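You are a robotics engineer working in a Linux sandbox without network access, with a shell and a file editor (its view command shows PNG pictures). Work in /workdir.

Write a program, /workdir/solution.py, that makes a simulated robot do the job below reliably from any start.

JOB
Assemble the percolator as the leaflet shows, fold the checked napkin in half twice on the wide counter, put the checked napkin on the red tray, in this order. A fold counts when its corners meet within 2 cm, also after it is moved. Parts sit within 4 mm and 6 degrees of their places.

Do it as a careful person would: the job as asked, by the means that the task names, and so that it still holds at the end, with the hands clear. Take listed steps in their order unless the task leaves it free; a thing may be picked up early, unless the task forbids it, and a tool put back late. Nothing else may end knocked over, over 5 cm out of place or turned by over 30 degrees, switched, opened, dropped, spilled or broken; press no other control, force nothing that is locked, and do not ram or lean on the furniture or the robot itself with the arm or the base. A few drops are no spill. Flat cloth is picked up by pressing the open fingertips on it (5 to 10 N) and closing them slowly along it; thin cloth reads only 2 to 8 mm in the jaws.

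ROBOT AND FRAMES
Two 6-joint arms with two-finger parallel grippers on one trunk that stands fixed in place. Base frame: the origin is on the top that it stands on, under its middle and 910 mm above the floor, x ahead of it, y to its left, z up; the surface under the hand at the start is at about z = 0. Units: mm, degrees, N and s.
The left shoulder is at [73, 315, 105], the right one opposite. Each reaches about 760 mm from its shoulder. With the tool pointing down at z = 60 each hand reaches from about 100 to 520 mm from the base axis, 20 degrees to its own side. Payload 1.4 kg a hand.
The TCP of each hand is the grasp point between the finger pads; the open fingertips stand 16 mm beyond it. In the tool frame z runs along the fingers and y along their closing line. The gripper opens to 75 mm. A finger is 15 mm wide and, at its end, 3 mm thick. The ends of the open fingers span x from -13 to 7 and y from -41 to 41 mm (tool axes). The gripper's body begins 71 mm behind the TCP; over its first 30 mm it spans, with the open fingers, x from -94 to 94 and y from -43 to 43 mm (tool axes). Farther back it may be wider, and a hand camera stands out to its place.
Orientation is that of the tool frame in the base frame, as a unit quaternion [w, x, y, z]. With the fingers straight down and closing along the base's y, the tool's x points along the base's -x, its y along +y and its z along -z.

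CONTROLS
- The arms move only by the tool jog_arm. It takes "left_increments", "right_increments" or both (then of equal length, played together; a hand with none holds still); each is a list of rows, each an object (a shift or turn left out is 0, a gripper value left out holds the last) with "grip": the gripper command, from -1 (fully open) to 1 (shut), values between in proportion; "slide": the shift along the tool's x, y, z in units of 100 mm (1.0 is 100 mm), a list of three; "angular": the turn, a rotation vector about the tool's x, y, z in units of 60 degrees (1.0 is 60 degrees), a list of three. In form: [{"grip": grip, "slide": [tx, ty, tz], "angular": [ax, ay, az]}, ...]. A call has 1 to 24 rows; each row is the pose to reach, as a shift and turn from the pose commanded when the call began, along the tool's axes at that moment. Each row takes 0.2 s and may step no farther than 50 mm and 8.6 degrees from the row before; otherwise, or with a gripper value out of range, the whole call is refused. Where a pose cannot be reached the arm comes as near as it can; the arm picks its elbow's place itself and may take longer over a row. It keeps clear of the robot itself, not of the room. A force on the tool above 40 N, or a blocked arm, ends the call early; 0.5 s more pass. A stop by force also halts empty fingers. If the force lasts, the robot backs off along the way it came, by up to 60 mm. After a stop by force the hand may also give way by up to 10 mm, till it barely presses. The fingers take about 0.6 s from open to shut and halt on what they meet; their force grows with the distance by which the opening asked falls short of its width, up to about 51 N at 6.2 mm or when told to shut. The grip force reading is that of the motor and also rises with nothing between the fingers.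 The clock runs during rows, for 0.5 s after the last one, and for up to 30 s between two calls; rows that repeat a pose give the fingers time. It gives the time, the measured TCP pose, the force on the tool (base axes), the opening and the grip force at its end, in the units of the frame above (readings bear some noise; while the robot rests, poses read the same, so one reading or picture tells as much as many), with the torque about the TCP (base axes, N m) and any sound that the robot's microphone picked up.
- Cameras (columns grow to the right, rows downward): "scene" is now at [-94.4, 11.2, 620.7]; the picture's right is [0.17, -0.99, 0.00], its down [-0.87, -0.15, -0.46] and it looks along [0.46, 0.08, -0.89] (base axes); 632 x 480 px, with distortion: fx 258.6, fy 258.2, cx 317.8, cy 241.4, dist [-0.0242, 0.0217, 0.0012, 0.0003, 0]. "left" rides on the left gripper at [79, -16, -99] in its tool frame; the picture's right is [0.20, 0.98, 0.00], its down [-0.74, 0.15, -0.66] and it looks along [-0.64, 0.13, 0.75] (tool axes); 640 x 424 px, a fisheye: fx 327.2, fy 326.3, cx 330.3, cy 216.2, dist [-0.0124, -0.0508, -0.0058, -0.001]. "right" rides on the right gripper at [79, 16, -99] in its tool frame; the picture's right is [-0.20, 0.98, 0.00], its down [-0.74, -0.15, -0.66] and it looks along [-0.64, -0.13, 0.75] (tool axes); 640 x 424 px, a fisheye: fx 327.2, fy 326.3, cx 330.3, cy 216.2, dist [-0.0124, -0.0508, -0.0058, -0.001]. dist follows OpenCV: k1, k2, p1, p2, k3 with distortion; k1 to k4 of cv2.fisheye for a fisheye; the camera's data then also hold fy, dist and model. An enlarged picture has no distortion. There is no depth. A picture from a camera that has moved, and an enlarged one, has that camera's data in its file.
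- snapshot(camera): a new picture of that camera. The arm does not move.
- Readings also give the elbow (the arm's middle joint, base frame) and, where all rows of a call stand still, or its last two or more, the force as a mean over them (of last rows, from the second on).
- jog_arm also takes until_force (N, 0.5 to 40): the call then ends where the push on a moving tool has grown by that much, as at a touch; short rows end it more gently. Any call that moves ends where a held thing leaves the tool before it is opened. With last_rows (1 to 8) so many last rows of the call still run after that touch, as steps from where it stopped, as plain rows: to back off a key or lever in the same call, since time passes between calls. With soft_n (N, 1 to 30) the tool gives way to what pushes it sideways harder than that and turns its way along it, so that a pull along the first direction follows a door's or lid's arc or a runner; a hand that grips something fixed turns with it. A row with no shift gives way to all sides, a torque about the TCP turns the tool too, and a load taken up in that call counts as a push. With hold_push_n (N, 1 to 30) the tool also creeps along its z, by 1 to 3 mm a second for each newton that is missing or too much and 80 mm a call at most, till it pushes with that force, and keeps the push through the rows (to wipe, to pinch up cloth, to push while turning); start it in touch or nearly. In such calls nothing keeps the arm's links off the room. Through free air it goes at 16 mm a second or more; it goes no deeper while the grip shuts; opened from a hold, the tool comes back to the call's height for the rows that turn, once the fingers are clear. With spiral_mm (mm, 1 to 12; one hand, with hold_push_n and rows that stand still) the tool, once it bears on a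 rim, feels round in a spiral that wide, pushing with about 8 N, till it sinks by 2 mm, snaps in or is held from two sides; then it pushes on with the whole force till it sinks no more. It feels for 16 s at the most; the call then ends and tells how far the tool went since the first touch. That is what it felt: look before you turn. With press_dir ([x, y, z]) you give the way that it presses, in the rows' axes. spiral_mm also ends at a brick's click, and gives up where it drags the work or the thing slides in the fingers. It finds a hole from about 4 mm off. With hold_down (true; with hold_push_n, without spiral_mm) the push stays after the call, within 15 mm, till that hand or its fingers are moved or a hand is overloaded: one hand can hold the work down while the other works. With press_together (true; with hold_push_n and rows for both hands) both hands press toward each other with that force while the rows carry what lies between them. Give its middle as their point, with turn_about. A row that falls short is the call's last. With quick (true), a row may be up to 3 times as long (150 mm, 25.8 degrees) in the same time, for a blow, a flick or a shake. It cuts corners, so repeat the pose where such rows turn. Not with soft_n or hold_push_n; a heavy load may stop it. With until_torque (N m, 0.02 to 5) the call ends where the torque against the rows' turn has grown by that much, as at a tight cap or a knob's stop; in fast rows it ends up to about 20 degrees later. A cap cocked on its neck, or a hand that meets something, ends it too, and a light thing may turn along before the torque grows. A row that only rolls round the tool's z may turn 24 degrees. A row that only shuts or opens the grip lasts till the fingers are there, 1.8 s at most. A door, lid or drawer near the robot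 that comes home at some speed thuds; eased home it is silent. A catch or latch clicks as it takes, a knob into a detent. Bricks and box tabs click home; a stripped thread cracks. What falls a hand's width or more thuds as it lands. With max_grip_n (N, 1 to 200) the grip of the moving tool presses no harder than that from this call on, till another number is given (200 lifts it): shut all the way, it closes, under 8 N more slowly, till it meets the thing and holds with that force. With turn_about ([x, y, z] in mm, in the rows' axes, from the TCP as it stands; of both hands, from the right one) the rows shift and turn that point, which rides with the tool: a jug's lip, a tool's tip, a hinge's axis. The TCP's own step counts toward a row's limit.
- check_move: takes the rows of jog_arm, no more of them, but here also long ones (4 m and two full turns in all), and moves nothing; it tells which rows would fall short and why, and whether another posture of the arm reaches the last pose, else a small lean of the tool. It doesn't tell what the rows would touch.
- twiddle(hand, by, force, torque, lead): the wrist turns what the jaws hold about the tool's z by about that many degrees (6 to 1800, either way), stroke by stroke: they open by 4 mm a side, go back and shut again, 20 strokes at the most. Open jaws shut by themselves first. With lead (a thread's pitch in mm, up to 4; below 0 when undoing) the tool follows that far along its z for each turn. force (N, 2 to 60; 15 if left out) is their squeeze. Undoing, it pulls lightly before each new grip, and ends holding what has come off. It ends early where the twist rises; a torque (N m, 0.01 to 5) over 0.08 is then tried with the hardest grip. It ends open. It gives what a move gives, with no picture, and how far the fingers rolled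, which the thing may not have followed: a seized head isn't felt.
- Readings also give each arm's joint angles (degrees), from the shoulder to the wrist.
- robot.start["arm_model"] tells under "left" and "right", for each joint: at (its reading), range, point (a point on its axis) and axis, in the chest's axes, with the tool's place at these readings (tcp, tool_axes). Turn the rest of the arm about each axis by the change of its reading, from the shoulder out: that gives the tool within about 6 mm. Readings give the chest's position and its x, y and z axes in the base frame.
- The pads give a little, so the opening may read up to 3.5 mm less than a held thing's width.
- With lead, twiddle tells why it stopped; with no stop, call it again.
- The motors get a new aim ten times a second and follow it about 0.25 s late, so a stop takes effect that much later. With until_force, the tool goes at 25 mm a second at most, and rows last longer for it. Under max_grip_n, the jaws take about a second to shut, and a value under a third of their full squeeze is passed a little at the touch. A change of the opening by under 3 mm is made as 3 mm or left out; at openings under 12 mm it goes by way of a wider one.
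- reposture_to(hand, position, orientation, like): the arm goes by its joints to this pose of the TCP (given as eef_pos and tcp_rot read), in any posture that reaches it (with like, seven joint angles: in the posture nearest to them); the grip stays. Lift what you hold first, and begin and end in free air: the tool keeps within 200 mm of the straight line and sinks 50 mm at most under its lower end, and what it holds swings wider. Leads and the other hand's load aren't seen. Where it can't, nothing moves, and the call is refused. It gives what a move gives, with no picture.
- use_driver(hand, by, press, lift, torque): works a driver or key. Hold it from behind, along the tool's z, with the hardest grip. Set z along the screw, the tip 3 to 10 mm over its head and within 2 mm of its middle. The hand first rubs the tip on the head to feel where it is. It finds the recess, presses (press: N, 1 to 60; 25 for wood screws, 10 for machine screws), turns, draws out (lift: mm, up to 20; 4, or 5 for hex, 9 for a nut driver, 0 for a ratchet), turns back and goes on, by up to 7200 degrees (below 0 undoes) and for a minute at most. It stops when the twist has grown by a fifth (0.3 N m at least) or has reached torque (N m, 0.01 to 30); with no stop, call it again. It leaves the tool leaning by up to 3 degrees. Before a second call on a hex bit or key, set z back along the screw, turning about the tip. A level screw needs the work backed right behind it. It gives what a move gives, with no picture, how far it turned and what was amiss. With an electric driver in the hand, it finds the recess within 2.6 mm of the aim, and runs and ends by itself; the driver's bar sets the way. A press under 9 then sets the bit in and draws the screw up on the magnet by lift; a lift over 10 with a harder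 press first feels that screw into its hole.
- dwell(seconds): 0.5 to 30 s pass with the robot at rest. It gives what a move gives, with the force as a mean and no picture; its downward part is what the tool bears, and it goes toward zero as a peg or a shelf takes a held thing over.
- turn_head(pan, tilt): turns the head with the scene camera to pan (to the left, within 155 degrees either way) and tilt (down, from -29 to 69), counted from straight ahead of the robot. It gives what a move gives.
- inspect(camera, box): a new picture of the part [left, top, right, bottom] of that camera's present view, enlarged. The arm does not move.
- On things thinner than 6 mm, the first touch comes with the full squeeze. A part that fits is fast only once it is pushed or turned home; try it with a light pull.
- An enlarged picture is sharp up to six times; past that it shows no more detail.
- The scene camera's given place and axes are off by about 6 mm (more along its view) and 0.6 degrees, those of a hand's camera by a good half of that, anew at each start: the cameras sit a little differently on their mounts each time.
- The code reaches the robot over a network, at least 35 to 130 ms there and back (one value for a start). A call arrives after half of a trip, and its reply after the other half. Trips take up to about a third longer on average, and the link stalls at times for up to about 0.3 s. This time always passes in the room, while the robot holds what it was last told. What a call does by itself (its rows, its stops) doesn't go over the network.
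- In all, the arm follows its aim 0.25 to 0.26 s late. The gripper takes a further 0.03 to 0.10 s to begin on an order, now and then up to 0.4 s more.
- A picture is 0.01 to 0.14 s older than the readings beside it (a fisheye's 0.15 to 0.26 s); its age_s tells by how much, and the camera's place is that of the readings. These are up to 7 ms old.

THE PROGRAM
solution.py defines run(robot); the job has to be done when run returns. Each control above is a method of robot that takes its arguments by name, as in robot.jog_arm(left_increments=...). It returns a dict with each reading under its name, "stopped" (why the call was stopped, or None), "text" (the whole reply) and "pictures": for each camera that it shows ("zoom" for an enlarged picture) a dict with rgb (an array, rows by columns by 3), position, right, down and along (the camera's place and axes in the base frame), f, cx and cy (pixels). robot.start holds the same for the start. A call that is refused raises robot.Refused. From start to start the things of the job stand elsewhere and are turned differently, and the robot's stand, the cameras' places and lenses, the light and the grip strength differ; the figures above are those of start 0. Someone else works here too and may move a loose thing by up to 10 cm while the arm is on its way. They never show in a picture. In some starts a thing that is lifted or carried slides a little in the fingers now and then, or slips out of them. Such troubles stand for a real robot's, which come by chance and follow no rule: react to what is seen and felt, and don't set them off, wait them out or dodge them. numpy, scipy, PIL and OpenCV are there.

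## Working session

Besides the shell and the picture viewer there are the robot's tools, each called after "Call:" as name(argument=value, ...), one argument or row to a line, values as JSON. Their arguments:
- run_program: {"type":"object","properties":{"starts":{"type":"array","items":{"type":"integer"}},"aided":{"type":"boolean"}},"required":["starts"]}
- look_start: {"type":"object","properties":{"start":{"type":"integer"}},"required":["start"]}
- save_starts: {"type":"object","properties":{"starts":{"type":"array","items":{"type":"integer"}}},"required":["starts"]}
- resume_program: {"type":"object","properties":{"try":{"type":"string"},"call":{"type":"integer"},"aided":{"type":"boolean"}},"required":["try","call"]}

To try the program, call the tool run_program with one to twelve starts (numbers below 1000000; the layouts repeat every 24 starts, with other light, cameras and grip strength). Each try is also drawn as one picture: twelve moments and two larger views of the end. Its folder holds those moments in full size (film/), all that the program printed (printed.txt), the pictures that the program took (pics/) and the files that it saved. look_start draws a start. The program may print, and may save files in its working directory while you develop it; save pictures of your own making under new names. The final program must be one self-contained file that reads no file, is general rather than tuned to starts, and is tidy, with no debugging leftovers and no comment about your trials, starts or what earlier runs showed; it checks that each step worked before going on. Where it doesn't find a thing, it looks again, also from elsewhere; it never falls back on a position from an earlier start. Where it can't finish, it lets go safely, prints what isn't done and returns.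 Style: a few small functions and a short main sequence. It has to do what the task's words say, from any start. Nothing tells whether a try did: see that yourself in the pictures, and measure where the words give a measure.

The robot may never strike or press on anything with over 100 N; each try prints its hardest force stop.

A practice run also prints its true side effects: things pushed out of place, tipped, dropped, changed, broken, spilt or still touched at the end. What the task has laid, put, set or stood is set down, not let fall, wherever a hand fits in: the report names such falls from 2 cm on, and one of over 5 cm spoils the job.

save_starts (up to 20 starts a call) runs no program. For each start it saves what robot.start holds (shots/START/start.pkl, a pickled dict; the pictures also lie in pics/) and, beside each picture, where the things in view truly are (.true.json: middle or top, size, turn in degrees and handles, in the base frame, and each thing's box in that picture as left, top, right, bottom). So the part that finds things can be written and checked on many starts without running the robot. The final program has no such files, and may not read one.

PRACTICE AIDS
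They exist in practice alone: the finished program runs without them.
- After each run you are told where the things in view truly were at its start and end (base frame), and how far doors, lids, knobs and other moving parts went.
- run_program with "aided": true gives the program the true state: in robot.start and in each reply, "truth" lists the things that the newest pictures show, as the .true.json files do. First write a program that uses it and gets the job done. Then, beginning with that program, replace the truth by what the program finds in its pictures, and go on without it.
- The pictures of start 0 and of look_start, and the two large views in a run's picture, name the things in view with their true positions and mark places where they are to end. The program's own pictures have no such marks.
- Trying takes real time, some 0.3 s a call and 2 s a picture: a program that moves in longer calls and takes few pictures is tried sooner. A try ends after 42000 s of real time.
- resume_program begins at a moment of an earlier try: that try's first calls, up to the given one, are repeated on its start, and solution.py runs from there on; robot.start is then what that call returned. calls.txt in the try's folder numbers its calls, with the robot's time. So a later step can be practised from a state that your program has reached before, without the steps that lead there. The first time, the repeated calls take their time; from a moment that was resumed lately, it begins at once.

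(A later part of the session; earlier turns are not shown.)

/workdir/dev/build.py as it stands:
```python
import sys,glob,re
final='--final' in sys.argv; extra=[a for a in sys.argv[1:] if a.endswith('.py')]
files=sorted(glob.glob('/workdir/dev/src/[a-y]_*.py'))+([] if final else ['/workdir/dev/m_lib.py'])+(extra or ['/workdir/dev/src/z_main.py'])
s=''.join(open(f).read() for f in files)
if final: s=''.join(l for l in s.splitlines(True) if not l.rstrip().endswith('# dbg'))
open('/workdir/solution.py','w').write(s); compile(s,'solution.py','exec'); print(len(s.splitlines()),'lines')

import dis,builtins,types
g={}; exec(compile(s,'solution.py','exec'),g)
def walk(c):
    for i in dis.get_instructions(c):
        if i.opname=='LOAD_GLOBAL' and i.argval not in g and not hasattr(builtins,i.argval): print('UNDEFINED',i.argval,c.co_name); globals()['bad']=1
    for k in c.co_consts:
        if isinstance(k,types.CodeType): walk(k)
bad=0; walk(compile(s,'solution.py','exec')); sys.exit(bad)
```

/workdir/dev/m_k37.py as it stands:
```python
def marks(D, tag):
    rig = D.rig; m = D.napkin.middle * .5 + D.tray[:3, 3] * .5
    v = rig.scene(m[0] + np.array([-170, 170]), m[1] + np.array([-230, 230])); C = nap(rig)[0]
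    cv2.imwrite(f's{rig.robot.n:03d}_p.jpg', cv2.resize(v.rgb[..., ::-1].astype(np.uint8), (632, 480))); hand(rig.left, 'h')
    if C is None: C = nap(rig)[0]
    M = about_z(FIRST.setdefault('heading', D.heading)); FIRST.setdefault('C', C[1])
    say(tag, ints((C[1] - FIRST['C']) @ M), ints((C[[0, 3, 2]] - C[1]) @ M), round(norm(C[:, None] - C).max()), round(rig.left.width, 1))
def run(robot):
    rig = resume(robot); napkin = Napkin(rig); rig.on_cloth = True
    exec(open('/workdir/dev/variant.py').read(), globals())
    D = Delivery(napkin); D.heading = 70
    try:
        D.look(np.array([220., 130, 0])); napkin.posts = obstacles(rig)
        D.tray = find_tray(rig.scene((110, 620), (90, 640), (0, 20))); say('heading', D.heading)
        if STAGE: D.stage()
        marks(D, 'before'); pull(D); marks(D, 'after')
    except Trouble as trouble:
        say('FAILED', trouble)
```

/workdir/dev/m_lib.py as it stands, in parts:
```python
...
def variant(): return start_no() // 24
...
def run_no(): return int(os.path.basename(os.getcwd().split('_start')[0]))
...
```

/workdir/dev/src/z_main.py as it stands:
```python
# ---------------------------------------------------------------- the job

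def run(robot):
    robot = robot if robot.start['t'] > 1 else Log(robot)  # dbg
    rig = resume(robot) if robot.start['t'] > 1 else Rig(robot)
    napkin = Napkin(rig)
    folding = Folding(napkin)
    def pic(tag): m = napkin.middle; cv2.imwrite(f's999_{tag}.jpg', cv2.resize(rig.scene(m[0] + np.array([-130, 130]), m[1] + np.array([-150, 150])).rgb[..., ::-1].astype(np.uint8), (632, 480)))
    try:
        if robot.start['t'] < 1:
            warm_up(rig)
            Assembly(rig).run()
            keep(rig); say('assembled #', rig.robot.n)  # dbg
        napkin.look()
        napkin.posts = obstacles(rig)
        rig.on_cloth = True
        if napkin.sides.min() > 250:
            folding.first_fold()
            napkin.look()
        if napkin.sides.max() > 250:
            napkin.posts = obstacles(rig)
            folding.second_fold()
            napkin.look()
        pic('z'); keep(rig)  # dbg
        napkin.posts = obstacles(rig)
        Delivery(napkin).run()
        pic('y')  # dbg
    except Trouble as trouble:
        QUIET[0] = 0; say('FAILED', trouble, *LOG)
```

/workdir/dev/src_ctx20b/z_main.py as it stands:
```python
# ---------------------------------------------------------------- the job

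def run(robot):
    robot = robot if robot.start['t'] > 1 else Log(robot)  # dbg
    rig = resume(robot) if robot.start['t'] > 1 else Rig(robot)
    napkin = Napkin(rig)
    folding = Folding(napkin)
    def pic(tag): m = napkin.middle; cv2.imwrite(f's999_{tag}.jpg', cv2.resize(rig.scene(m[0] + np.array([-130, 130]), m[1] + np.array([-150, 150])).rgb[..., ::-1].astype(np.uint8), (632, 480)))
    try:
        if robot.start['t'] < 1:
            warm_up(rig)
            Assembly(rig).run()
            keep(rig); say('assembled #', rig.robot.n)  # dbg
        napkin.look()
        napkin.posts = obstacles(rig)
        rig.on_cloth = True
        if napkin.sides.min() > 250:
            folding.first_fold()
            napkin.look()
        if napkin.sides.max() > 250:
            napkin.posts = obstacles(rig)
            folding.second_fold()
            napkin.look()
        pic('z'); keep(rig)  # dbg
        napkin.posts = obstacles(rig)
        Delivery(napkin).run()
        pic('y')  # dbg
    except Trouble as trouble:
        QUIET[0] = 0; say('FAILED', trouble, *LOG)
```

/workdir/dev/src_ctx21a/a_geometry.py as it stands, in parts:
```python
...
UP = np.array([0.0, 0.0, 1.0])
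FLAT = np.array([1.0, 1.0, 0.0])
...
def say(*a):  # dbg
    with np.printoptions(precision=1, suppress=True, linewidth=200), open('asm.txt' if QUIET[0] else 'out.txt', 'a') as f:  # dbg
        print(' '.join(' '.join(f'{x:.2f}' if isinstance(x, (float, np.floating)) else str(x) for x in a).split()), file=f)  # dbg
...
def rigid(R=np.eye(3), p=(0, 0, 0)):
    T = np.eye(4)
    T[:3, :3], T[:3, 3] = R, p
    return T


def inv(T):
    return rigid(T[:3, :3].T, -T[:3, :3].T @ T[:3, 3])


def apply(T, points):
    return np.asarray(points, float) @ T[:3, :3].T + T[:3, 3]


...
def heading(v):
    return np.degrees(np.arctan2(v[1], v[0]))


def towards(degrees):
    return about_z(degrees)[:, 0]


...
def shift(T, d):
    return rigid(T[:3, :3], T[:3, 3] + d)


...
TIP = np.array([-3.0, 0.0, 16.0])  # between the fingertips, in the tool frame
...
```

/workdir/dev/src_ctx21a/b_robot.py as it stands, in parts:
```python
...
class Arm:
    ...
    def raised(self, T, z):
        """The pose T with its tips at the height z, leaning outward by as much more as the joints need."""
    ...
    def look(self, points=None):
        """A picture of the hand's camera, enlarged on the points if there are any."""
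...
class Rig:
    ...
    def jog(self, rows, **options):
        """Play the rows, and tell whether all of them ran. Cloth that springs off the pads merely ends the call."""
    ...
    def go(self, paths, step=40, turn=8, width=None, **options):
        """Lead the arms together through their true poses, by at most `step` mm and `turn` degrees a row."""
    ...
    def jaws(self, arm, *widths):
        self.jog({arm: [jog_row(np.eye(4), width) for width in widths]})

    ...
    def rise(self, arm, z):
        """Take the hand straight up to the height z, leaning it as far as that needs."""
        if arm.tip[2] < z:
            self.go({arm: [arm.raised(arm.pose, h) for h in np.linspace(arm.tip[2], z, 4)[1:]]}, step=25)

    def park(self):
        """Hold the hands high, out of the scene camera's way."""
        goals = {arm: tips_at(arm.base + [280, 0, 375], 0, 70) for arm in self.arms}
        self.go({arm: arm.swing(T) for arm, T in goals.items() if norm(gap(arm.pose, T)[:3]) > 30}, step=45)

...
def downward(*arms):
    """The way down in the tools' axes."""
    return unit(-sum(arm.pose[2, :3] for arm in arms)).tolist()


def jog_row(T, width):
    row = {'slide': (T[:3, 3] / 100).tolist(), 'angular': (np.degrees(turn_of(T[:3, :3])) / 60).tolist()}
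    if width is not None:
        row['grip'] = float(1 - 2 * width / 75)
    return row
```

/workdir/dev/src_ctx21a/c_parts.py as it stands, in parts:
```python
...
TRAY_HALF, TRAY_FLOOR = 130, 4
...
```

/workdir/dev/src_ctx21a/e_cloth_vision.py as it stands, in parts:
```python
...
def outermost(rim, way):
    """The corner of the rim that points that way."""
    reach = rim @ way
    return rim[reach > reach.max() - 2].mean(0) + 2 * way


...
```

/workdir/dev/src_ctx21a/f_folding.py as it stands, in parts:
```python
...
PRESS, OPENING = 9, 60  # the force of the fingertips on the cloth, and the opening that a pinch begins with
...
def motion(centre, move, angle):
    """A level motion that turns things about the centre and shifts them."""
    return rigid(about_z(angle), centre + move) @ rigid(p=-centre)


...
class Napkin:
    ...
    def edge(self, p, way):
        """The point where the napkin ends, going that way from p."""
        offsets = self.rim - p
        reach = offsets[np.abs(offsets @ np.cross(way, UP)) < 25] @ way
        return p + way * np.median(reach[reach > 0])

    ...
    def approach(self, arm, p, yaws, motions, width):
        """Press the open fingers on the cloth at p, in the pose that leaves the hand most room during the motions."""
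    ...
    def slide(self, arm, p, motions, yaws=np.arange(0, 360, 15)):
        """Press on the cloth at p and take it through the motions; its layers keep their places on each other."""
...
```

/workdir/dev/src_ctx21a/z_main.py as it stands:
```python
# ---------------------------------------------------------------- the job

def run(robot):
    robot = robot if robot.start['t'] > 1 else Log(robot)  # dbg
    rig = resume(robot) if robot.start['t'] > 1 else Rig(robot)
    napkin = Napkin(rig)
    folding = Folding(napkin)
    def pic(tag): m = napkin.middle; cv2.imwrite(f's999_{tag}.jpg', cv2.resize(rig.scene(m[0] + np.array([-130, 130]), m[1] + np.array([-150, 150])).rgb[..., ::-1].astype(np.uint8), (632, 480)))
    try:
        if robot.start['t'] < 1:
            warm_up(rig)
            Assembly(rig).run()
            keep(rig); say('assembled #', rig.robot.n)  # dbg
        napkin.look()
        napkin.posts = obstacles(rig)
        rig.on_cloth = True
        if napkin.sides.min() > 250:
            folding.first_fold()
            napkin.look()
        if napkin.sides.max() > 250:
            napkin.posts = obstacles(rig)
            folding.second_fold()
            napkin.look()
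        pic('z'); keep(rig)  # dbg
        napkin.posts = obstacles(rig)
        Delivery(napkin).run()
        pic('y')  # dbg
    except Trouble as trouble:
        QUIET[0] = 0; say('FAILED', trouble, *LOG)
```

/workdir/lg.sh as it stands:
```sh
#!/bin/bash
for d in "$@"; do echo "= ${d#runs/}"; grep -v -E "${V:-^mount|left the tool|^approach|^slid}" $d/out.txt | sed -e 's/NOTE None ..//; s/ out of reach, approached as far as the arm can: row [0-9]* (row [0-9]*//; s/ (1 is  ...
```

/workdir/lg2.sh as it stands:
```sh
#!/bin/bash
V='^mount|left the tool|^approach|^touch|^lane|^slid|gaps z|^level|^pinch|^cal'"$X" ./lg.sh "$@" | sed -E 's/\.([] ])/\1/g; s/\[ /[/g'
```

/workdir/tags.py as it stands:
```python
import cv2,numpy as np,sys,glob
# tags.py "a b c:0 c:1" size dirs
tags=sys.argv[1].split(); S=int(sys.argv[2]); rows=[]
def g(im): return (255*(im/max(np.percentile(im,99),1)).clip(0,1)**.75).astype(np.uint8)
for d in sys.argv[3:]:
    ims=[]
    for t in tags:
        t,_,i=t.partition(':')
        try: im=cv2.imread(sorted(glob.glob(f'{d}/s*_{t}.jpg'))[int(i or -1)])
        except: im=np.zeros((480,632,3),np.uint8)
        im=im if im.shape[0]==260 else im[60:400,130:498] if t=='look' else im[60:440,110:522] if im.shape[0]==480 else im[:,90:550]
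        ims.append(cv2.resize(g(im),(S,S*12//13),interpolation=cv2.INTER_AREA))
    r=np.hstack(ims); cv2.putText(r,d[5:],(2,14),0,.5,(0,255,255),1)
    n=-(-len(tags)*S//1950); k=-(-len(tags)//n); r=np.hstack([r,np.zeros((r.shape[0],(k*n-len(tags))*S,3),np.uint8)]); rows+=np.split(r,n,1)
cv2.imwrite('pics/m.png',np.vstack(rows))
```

Call:
resume_program(
  try="143_start155",
  call=489,
  aided=true,
)

```text
start 155: the program ran to its end; ended at 666 s after 45 calls; force stops 0; side effects: none; picture: runs/150_start155/film.png
truly, at the start (base frame, mm): percolator middle [404.0, 77.0, 58.0], turned 5.0 degrees; pump stem middle [363.0, 315.0, 56.0], turned -113.0 degrees; coil spring middle [336.0, 396.0, 12.0], turned -113.0 degrees; coffee strainer middle [417.0, 429.0, 22.0], turned -113.0 degrees; spreader disc middle [295.0, 480.0, 10.0], turned -113.0 degrees; percolator lid middle [254.0, 362.0, 24.0], turned -113.0 degrees; checked napkin middle [370.0, -179.0, 0.0], its own corners [[169.0, -30.0, 1.0], [223.0, -369.0, 1.0], [562.0, -322.0, 1.0], [508.0, 17.0, 1.0]], 100% lying open; wide counter top [400.0, 70.0, 0.0], turned -90.0 degrees; red tray top [330.0, 393.0, 4.0], turned -113.0 degrees; red tray middle [330.0, 393.0, 6.0], turned -113.0 degrees; microwave door middle [481.0, -493.0, 144.0], turned to 0.0 degrees (shut 0.0, open 100.0); microwave time dial middle [236.0, -468.0, 149.0], turned to 0.0 degrees (shut 0.0, open 330.0); microwave stop button middle [258.0, -477.0, 47.0], slid to -0.0 (shut 0.0, open 2.0); percolator leaflet middle [710.0, 234.0, 133.0], turned -89.0 degrees; microwave turntable middle [472.0, -663.0, 49.0], turned to 0.0 degrees (shut 0.0, open 90.0)
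truly, at the end (base frame, mm): percolator middle [415.0, 111.0, 58.0], turned -49.0 degrees; percolator lid middle [421.0, 104.0, 129.0], turned 110.0 degrees; checked napkin middle [320.0, 395.0, 8.0], its own corners [[385.0, 318.0, 5.0], [361.0, 280.0, 5.0], [353.0, 278.0, 5.0], [348.0, 296.0, 7.0]], 29% lying open; wide counter top [400.0, 70.0, 0.0], turned -90.0 degrees; red tray top [330.0, 393.0, 4.0], turned -113.0 degrees; microwave time dial middle [236.0, -468.0, 149.0], turned to 0.0 degrees (shut 0.0, open 330.0); microwave door middle [481.0, -493.0, 144.0], turned to 0.0 degrees (shut 0.0, open 100.0); microwave stop button middle [258.0, -477.0, 47.0], slid to -0.0 (shut 0.0, open 2.0); red tray middle [330.0, 393.0, 6.0], turned -113.0 degrees; microwave start button middle [214.0, -477.0, 47.0], slid to -0.0 (shut 0.0, open 2.0); glass dish middle [425.0, -678.0, 296.0], turned 180.0 degrees
truly, parts that move: microwave door turns from 0 (shut) to 100 (open) degrees: 0 at the start, 0 to 0 on the way, 0 at the end; microwave time dial turns from 0 (shut) to 330 (open) degrees: 0 at the start, 0 to 0 on the way, 0 at the end; microwave stop button slides from 0 (shut) to 2 (open) mm: -0 at the start, -0 to -0 on the way, -0 at the end; microwave turntable turns from 0 (shut) to 90 (open) degrees: 0 at the start, 0 to 0 on the way, 0 at the end; toaster cancel button slides from 0 (shut) to 2 (open) mm: -0 at the start, -0 to -0 on the way, -0 at the end; toaster browning dial turns from 0 (shut) to 250 (open) degrees: 100 at the start, 100 to 100 on the way, 100 at the end; microwave start button slides from 0 (shut) to 2 (open) mm: -0 at the start, -0 to -0 on the way, -0 at the end
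```

```bash
cd /workdir && ./lg2.sh runs/150* && python3 tags.py "p:0 p:2 p:3 p:4 p:5 p:6 p:8 p:10 p:11 p:12 h:1 h:2 h:3 h:4 h:5 h:6 h:8 h:9 h:10 h:11" 380 runs/150*
```

```text
= 150_start155
look [259 153] -18 [171 176] gaps 15 16 8 9 18 15 [[-3,7],[9,-2],[2,-8],[-8,2]] z 23 # 1
heading 71.87
before [0,0,0] [[9,11,3],[4,17,2],[-6,6,1]] 18 74.70
pressed [0,0,0] [[9,11,3],[4,17,2],[-6,6,1]] 18 59.70
rolled [9,-1,0] [[7,11,3],[2,16,2],[-6,5,0]] 17 9.60
moved -23.29
lifted [9,-2,0] [[8,10,3],[2,16,2],[-7,5,1]] 17 8.40
on [38,9,0] [[33,-2,1],[5,19,2],[-5,7,0]] 39 8.40
on [80,18,0] [[39,-6,0],[9,19,3],[-5,7,0]] 46 8.40
on [133,21,0] [[42,-7,4],[11,18,2],[-5,7,0]] 50 8.40
on [190,24,16] [[41,-11,-12],[11,17,-1],[-3,7,3]] 51 8.40
on [235,28,4] [[45,-11,0],[12,18,2],[-4,7,0]] 52 8.40
down [235,28,4] [[43,-11,0],[11,17,2],[-4,7,0]] 50 8.40
open [235,28,4] [[44,-11,0],[11,17,2],[-4,7,0]] 51 60.00
after [235,28,4] [[44,-11,0],[11,17,2],[-4,7,0]] 51 60.00
```

View /workdir/pics/m.png

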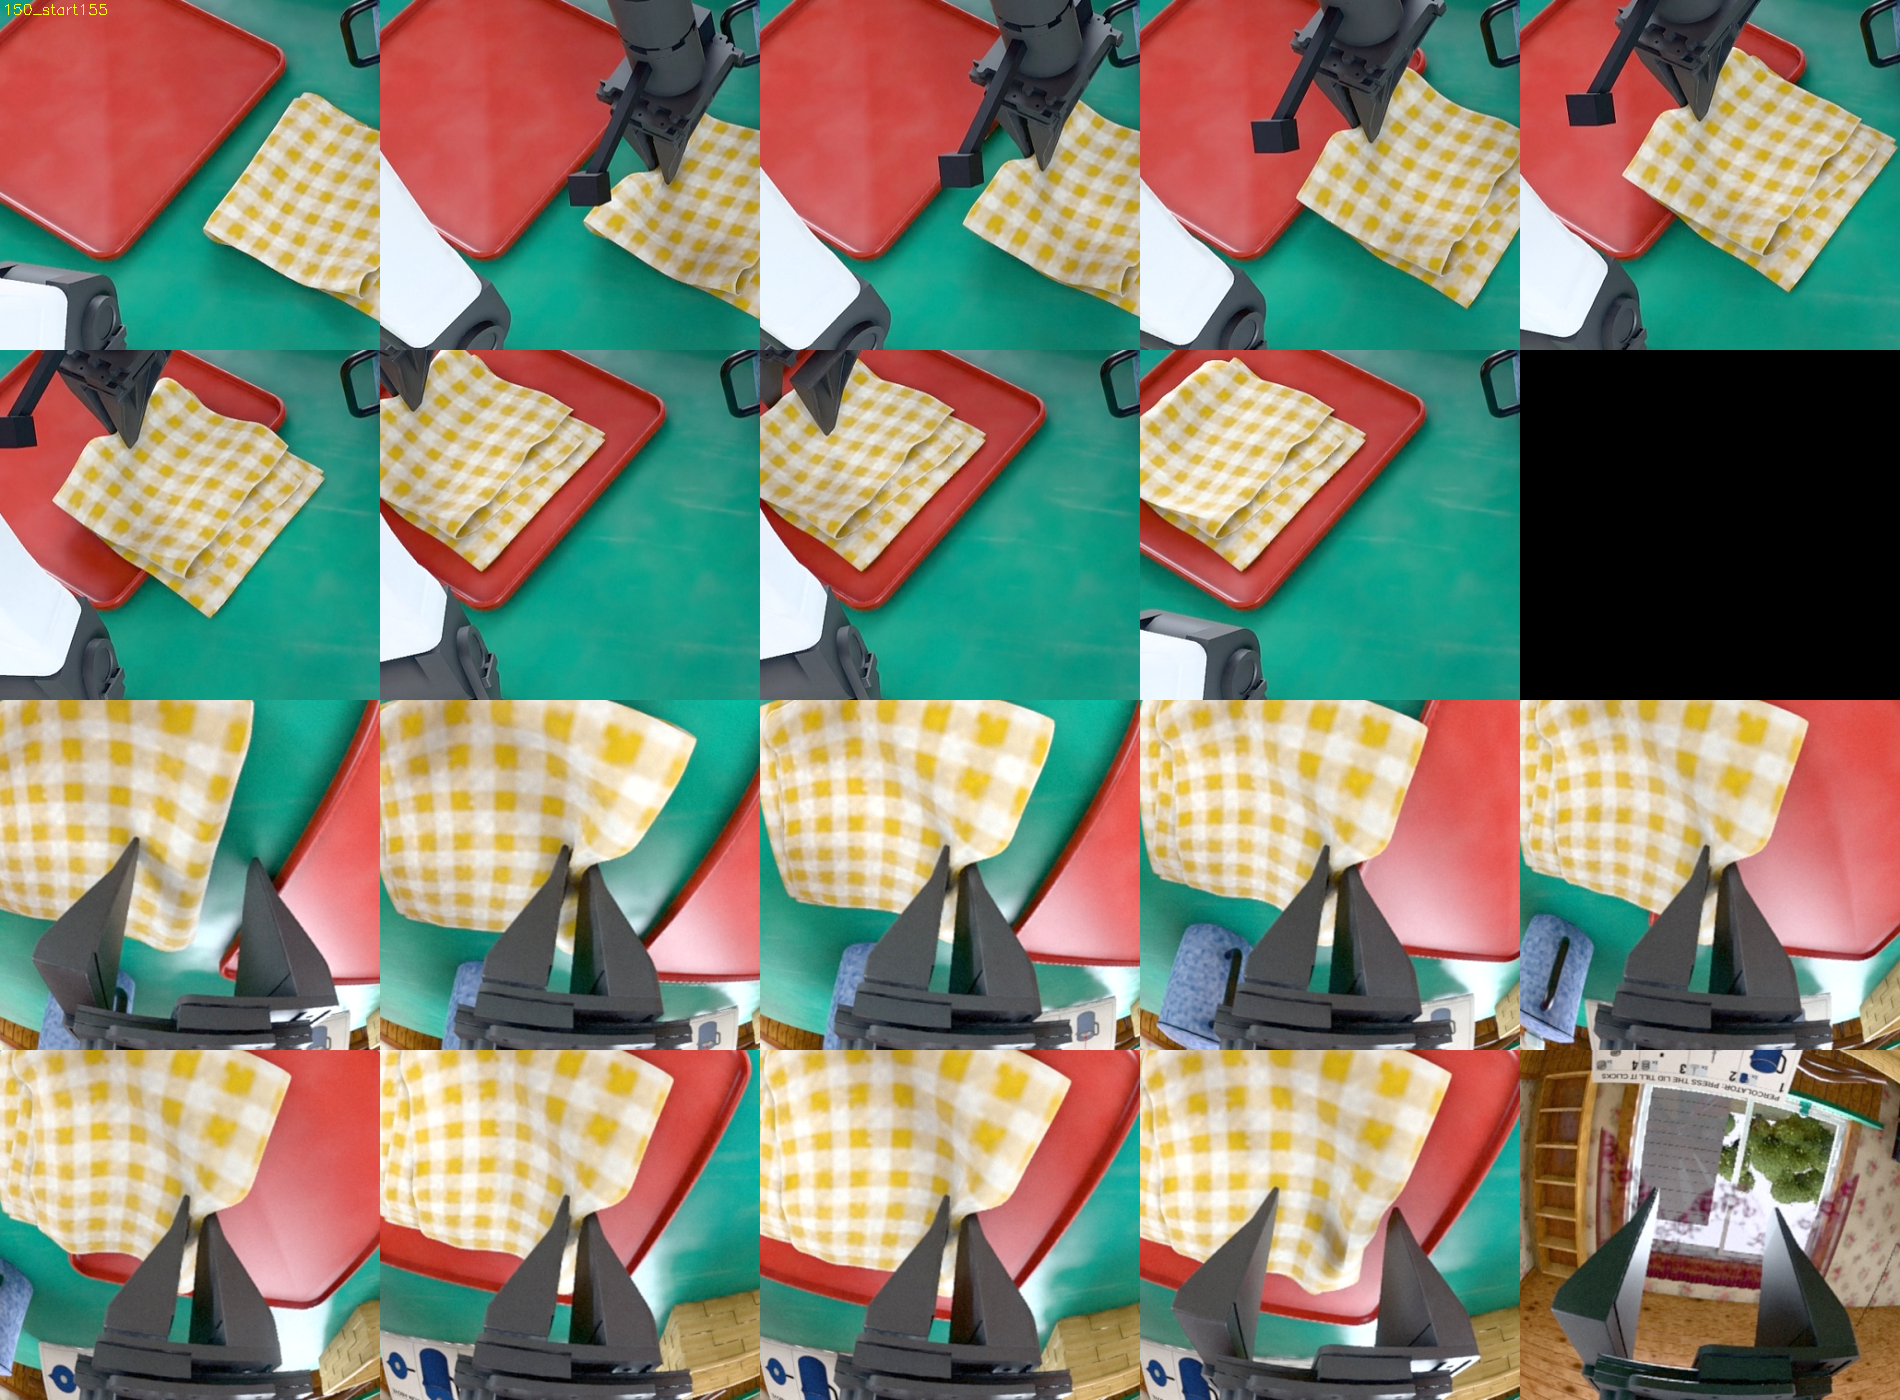

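```bash
cd /workdir
cat > dev/variant.py <<'E'
STAGE = False
def shove(self, p, length, way):
    n = int(length / 11) + 2
    self.napkin.slide(self.rig.left, p, [rigid(p=way * d) for d in np.linspace(0, length, n)[1:]], self.heading + np.array([0, 180]))
    self.look(self.napkin.middle + way * length); marks(self, 'shoved')
def pull(self):
    rig, napkin, arm, way = self.rig, self.napkin, self.rig.left, towards(self.heading)
    centre = self.tray[:3, 3] * FLAT; m = napkin.middle; rim = (centre - m) @ way - 130; say('rim', rim)
    shove(self, m, rim - 65, way)
    shove(self, m + way * (rim - 65), 42, way)
    shove(self, m + way * (rim - 73), 50, way)
    shove(self, m + way * (rim + 60) + UP * TRAY_FLOOR, 95, way)
E
python3 dev/build.py dev/m_k37.py
```

```text
1691 lines
UNDEFINED STAGE run
UNDEFINED pull run
```

Call:
resume_program(
  try="143_start155",
  call=489,
  aided=true,
)

```text
start 155: the program ran to its end; ended at 740 s after 95 calls; force stops 0; side effects: none; picture: runs/151_start155/film.png
truly, at the start (base frame, mm): percolator middle [404.0, 77.0, 58.0], turned 5.0 degrees; pump stem middle [363.0, 315.0, 56.0], turned -113.0 degrees; coil spring middle [336.0, 396.0, 12.0], turned -113.0 degrees; coffee strainer middle [417.0, 429.0, 22.0], turned -113.0 degrees; spreader disc middle [295.0, 480.0, 10.0], turned -113.0 degrees; percolator lid middle [254.0, 362.0, 24.0], turned -113.0 degrees; checked napkin middle [370.0, -179.0, 0.0], its own corners [[169.0, -30.0, 1.0], [223.0, -369.0, 1.0], [562.0, -322.0, 1.0], [508.0, 17.0, 1.0]], 100% lying open; wide counter top [400.0, 70.0, 0.0], turned -90.0 degrees; red tray top [330.0, 393.0, 4.0], turned -113.0 degrees; red tray middle [330.0, 393.0, 6.0], turned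 -113.0 degrees; microwave door middle [481.0, -493.0, 144.0], turned to 0.0 degrees (shut 0.0, open 100.0); microwave time dial middle [236.0, -468.0, 149.0], turned to 0.0 degrees (shut 0.0, open 330.0); microwave stop button middle [258.0, -477.0, 47.0], slid to -0.0 (shut 0.0, open 2.0); percolator leaflet middle [710.0, 234.0, 133.0], turned -89.0 degrees; microwave turntable middle [472.0, -663.0, 49.0], turned to 0.0 degrees (shut 0.0, open 90.0)
truly, at the end (base frame, mm): percolator middle [415.0, 111.0, 58.0], turned -49.0 degrees; percolator lid middle [421.0, 104.0, 129.0], turned 110.0 degrees; checked napkin middle [288.0, 277.0, 11.0], its own corners [[341.0, 197.0, 6.0], [341.0, 177.0, 1.0], [334.0, 174.0, 2.0], [328.0, 188.0, 3.0]], 22% lying open; wide counter top [400.0, 70.0, 0.0], turned -90.0 degrees; red tray top [337.0, 409.0, 4.0], turned -112.0 degrees; red tray middle [337.0, 409.0, 6.0], turned -112.0 degrees; microwave time dial middle [236.0, -468.0, 149.0], turned to 0.0 degrees (shut 0.0, open 330.0); microwave door middle [481.0, -493.0, 144.0], turned to 0.0 degrees (shut 0.0, open 100.0); microwave stop button middle [258.0, -477.0, 47.0], slid to -0.0 (shut 0.0, open 2.0); microwave start button middle [214.0, -477.0, 47.0], slid to -0.0 (shut 0.0, open 2.0); percolator leaflet middle [710.0, 234.0, 133.0], turned -89.0 degrees; glass dish middle [425.0, -678.0, 296.0], turned 180.0 degrees
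truly, parts that move: microwave door turns from 0 (shut) to 100 (open) degrees: 0 at the start, 0 to 0 on the way, 0 at the end; microwave time dial turns from 0 (shut) to 330 (open) degrees: 0 at the start, 0 to 0 on the way, 0 at the end; microwave stop button slides from 0 (shut) to 2 (open) mm: -0 at the start, -0 to -0 on the way, -0 at the end; microwave turntable turns from 0 (shut) to 90 (open) degrees: 0 at the start, 0 to 0 on the way, 0 at the end; microwave start button slides from 0 (shut) to 2 (open) mm: -0 at the start, -0 to -0 on the way, -0 at the end
```

```bash
cd /workdir && ./lg2.sh runs/151* && python3 tags.py "look:1 look:2 look:3 look:4" 450 runs/151*
```

```text
= 151_start155
look [259 153] -18 [171 176] gaps 15 16 8 9 18 15 [[-3,7],[9,-2],[2,-8],[-8,2]] z 23 # 1
heading 71.90
before [0,0,0] [[9,11,3],[4,17,2],[-6,6,1]] 18 74.70
rim 128.87
look [274 207] -19 [177 162] gaps 15 16 8 8 17 14 [[-3,7],[8,-1],[3,-7],[-8,1]] z 32 # 32
shoved [67,3,0] [[9,11,3],[3,17,2],[-6,5,1]] 17 74.70
look [282 236] -22 [172 153] gaps 22 27 19 8 17 14 [[0,16],[7,-5],[2,-10],[-9,-1]] z 39 # 63
shoved [95,10,0] [[22,5,2],[5,15,2],[-5,6,1]] 27 74.70
look [294 277] -24 [175 155] gaps 21 24 16 8 17 15 [[-1,14],[7,-4],[2,-10],[-9,0]] z 37 # 90
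shoved [131,14,0] [[19,6,5],[6,16,2],[-5,6,1]] 24 74.70
FAILED the napkin is not where it was seen
```

View /workdir/pics/m.png

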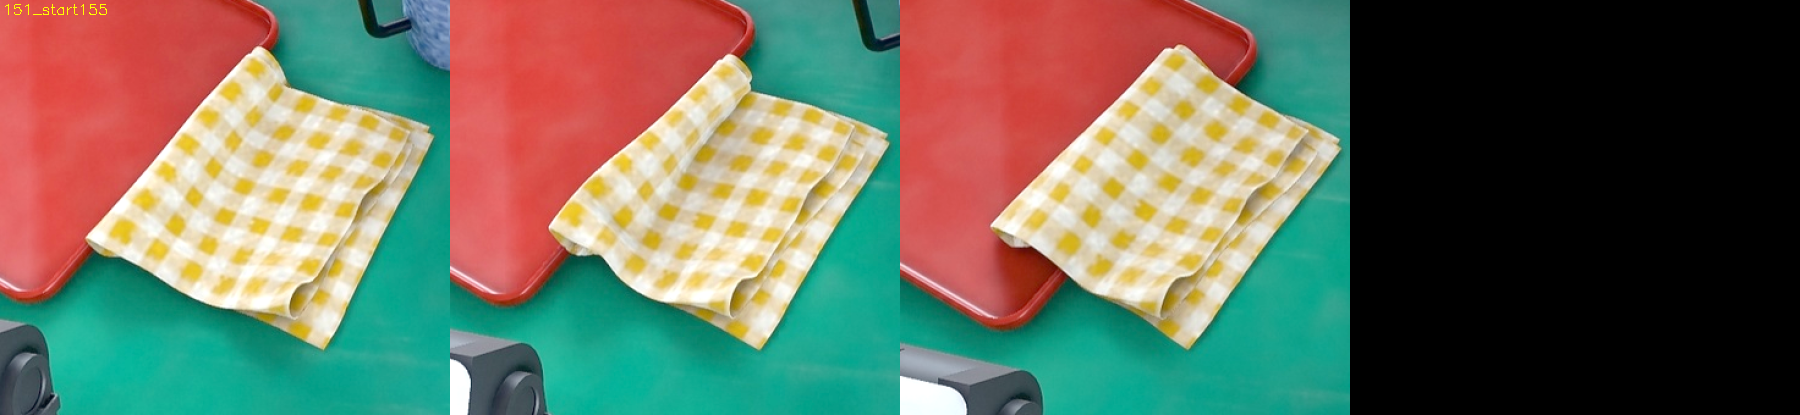

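```bash
cd /workdir
cat > dev/variant.py <<'E'
STAGE = False
def roll(self, pin, way, opening=OPENING):
    rig, napkin, arm = self.rig, self.napkin, self.rig.left
    napkin.approach(arm, pin + way * opening / 2, heading(way) + np.array([-90, 90]), [rigid(p=way * d + UP * 35) for d in (-30, 50, 130)], opening)
    rows = [jog_row(inv(arm.pose) @ shift(arm.pose, way * (max(width, 8) - opening) / 2), width) for width in (*range(opening, 12, -4), 0, 0, 0)]
    rig.jog({arm: rows}, hold_push_n=PRESS, press_dir=downward(arm)); held = arm.pose
    rig.go({arm: shift(held, UP * 40)}, step=10); marks(self, 'lifted'); return held
def pull(self):
    rig, napkin, arm, way = self.rig, self.napkin, self.rig.left, towards(self.heading)
    if run_no() == 152:
        held = roll(self, napkin.edge(napkin.middle, way) - way * 42, way)
        for d, z in ((25, 30), (240, 30), (240, 14), (225, 14), (210, 14), (195, 14)):
            rig.go({arm: arm.raised(shift(held, way * d), z)}, step=8); marks(self, f'on {(arm.tip - apply(held, TIP)) @ way:.0f}')
    else:
        m = napkin.middle
        napkin.slide(arm, m, [motion(m, np.array([-30, -15, 0]) * f, -48 * f) for f in np.linspace(.1, 1, 10)])
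        self.heading -= 42; self.look(m); way = towards(self.heading + 45); marks(self, 'turned')
        held = roll(self, outermost(napkin.rim, way) - way * 44, way)
        for d, z in ((25, 30), (50, 30), (100, 30), (180, 30), (250, 30), (250, 14)):
            rig.go({arm: arm.raised(shift(held, way * d), z)}, step=8); marks(self, f'on {(arm.tip - apply(held, TIP)) @ way:.0f}')
    rig.jaws(arm, 20, 40, 60)
    rig.rise(arm, 200); rig.park()
E
python3 dev/build.py dev/m_k37.py
```

```text
1691 lines
UNDEFINED STAGE run
UNDEFINED pull run
```

Call:
resume_program(
  try="143_start155",
  call=489,
  aided=true,
)

```text
start 155: the program ran to its end; ended at 666 s after 40 calls; force stops 0; side effects: none; picture: runs/152_start155/film.png
truly, at the start (base frame, mm): percolator middle [404.0, 77.0, 58.0], turned 5.0 degrees; pump stem middle [363.0, 315.0, 56.0], turned -113.0 degrees; coil spring middle [336.0, 396.0, 12.0], turned -113.0 degrees; coffee strainer middle [417.0, 429.0, 22.0], turned -113.0 degrees; spreader disc middle [295.0, 480.0, 10.0], turned -113.0 degrees; percolator lid middle [254.0, 362.0, 24.0], turned -113.0 degrees; checked napkin middle [370.0, -179.0, 0.0], its own corners [[169.0, -30.0, 1.0], [223.0, -369.0, 1.0], [562.0, -322.0, 1.0], [508.0, 17.0, 1.0]], 100% lying open; wide counter top [400.0, 70.0, 0.0], turned -90.0 degrees; red tray top [330.0, 393.0, 4.0], turned -113.0 degrees; red tray middle [330.0, 393.0, 6.0], turned -113.0 degrees; microwave door middle [481.0, -493.0, 144.0], turned to 0.0 degrees (shut 0.0, open 100.0); microwave time dial middle [236.0, -468.0, 149.0], turned to 0.0 degrees (shut 0.0, open 330.0); microwave stop button middle [258.0, -477.0, 47.0], slid to -0.0 (shut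 0.0, open 2.0); percolator leaflet middle [710.0, 234.0, 133.0], turned -89.0 degrees; microwave turntable middle [472.0, -663.0, 49.0], turned to 0.0 degrees (shut 0.0, open 90.0)
truly, at the end (base frame, mm): percolator middle [415.0, 111.0, 58.0], turned -49.0 degrees; percolator lid middle [421.0, 104.0, 129.0], turned 110.0 degrees; checked napkin middle [307.0, 358.0, 10.0], its own corners [[354.0, 263.0, 6.0], [348.0, 250.0, 5.0], [343.0, 252.0, 6.0], [332.0, 258.0, 7.0]], 26% lying open; wide counter top [400.0, 70.0, 0.0], turned -90.0 degrees; red tray top [330.0, 393.0, 4.0], turned -113.0 degrees; microwave time dial middle [236.0, -468.0, 149.0], turned to 0.0 degrees (shut 0.0, open 330.0); microwave door middle [481.0, -493.0, 144.0], turned to 0.0 degrees (shut 0.0, open 100.0); microwave stop button middle [258.0, -477.0, 47.0], slid to -0.0 (shut 0.0, open 2.0); microwave start button middle [214.0, -477.0, 47.0], slid to -0.0 (shut 0.0, open 2.0); red tray middle [330.0, 393.0, 6.0], turned -113.0 degrees; glass dish middle [425.0, -678.0, 296.0], turned 180.0 degrees
truly, parts that move: microwave door turns from 0 (shut) to 100 (open) degrees: 0 at the start, 0 to 0 on the way, 0 at the end; microwave time dial turns from 0 (shut) to 330 (open) degrees: 0 at the start, 0 to 0 on the way, 0 at the end; microwave stop button slides from 0 (shut) to 2 (open) mm: -0 at the start, -0 to -0 on the way, -0 at the end; microwave turntable turns from 0 (shut) to 90 (open) degrees: 0 at the start, 0 to 0 on the way, 0 at the end; microwave start button slides from 0 (shut) to 2 (open) mm: -0 at the start, -0 to -0 on the way, -0 at the end
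```

Call:
resume_program(
  try="143_start155",
  call=489,
  aided=true,
)

```text
start 155: the program ran to its end; ended at 705 s after 74 calls; force stops 0; side effects: none; picture: runs/153_start155/film.png
truly, at the start (base frame, mm): percolator middle [404.0, 77.0, 58.0], turned 5.0 degrees; pump stem middle [363.0, 315.0, 56.0], turned -113.0 degrees; coil spring middle [336.0, 396.0, 12.0], turned -113.0 degrees; coffee strainer middle [417.0, 429.0, 22.0], turned -113.0 degrees; spreader disc middle [295.0, 480.0, 10.0], turned -113.0 degrees; percolator lid middle [254.0, 362.0, 24.0], turned -113.0 degrees; checked napkin middle [370.0, -179.0, 0.0], its own corners [[169.0, -30.0, 1.0], [223.0, -369.0, 1.0], [562.0, -322.0, 1.0], [508.0, 17.0, 1.0]], 100% lying open; wide counter top [400.0, 70.0, 0.0], turned -90.0 degrees; red tray top [330.0, 393.0, 4.0], turned -113.0 degrees; red tray middle [330.0, 393.0, 6.0], turned -113.0 degrees; microwave door middle [481.0, -493.0, 144.0], turned to 0.0 degrees (shut 0.0, open 100.0); microwave time dial middle [236.0, -468.0, 149.0], turned to 0.0 degrees (shut 0.0, open 330.0); microwave stop button middle [258.0, -477.0, 47.0], slid to -0.0 (shut 0.0, open 2.0); percolator leaflet middle [710.0, 234.0, 133.0], turned -89.0 degrees; microwave turntable middle [472.0, -663.0, 49.0], turned to 0.0 degrees (shut 0.0, open 90.0)
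truly, at the end (base frame, mm): percolator middle [415.0, 111.0, 58.0], turned -49.0 degrees; percolator lid middle [421.0, 104.0, 129.0], turned 110.0 degrees; checked napkin middle [340.0, 392.0, 7.0], its own corners [[346.0, 289.0, 8.0], [347.0, 270.0, 5.0], [340.0, 272.0, 6.0], [338.0, 290.0, 7.0]], 28% lying open; wide counter top [400.0, 70.0, 0.0], turned -90.0 degrees; red tray top [330.0, 393.0, 4.0], turned -113.0 degrees; microwave time dial middle [236.0, -468.0, 149.0], turned to 0.0 degrees (shut 0.0, open 330.0); microwave door middle [481.0, -493.0, 144.0], turned to 0.0 degrees (shut 0.0, open 100.0); microwave stop button middle [258.0, -477.0, 47.0], slid to -0.0 (shut 0.0, open 2.0); microwave start button middle [214.0, -477.0, 47.0], slid to -0.0 (shut 0.0, open 2.0); red tray middle [330.0, 393.0, 6.0], turned -113.0 degrees; glass dish middle [425.0, -678.0, 296.0], turned 180.0 degrees
truly, parts that move: microwave door turns from 0 (shut) to 100 (open) degrees: 0 at the start, 0 to 0 on the way, 0 at the end; microwave time dial turns from 0 (shut) to 330 (open) degrees: 0 at the start, 0 to 0 on the way, 0 at the end; microwave stop button slides from 0 (shut) to 2 (open) mm: -0 at the start, -0 to -0 on the way, -0 at the end; microwave turntable turns from 0 (shut) to 90 (open) degrees: 0 at the start, 0 to 0 on the way, 0 at the end; microwave start button slides from 0 (shut) to 2 (open) mm: -0 at the start, -0 to -0 on the way, -0 at the end
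```

```bash
cd /workdir && ./lg2.sh runs/15[23]_* && python3 tags.py "p:1 p:2 p:3 p:4 p:5 p:6 p:7 p h:2 h:5" 380 runs/15[23]_*
```

```text
= 152_start155
look [259 153] -18 [171 176] gaps 15 16 8 9 18 15 [[-3,7],[9,-2],[2,-8],[-8,2]] z 23 # 1
heading 71.90
before [0,0,0] [[9,11,3],[4,17,2],[-6,6,1]] 18 74.70
lifted [7,-2,0] [[9,11,3],[2,17,2],[-7,5,0]] 18 6.00
on 24 [25,4,0] [[14,8,2],[2,19,2],[-6,6,0]] 21 6.00
on 241 [235,19,4] [[22,1,1],[5,19,2],[-7,6,0]] 30 6.00
on 241 [233,19,4] [[21,0,1],[5,19,2],[-7,6,0]] 29 6.00
on 225 [218,26,4] [[19,-1,1],[5,19,2],[-7,6,0]] 27 6.00
on 209 [206,29,4] [[16,-2,2],[3,18,2],[-3,6,0]] 24 6.00
on 195 [203,30,4] [[11,-3,1],[2,17,4],[1,4,1]] 22 6.30
after [203,30,4] [[14,-2,1],[3,18,2],[0,5,1]] 23 60.00
= 153_start155
look [259 153] -18 [171 176] gaps 15 16 8 9 18 15 [[-3,7],[9,-2],[2,-8],[-8,2]] z 23 # 1
heading 71.90
before [0,0,0] [[9,11,3],[4,17,2],[-6,6,1]] 18 74.70
look [228 146] 27 [178 173] gaps 14 14 5 9 18 15 [[5,4],[-1,-9],[-7,-3],[3,8]] z 23 # 39
turned [-55,110,0] [[13,4,3],[15,9,2],[0,9,1]] 18 74.70
lifted [-42,78,0] [[20,3,3],[18,11,2],[0,9,0]] 22 2.70
on 23 [-12,60,0] [[19,5,3],[17,12,2],[-1,8,0]] 21 2.70
on 49 [16,51,0] [[18,5,3],[17,13,2],[-1,7,0]] 21 2.70
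on 99 [64,46,0] [[19,6,3],[17,14,2],[-2,8,0]] 22 2.70
on 179 [152,41,0] [[18,6,7],[15,14,6],[0,7,0]] 22 2.70
on 251 [221,38,4] [[18,7,3],[16,15,2],[0,7,1]] 22 2.70
after [221,38,4] [[18,7,3],[16,15,2],[0,7,1]] 22 59.70
```

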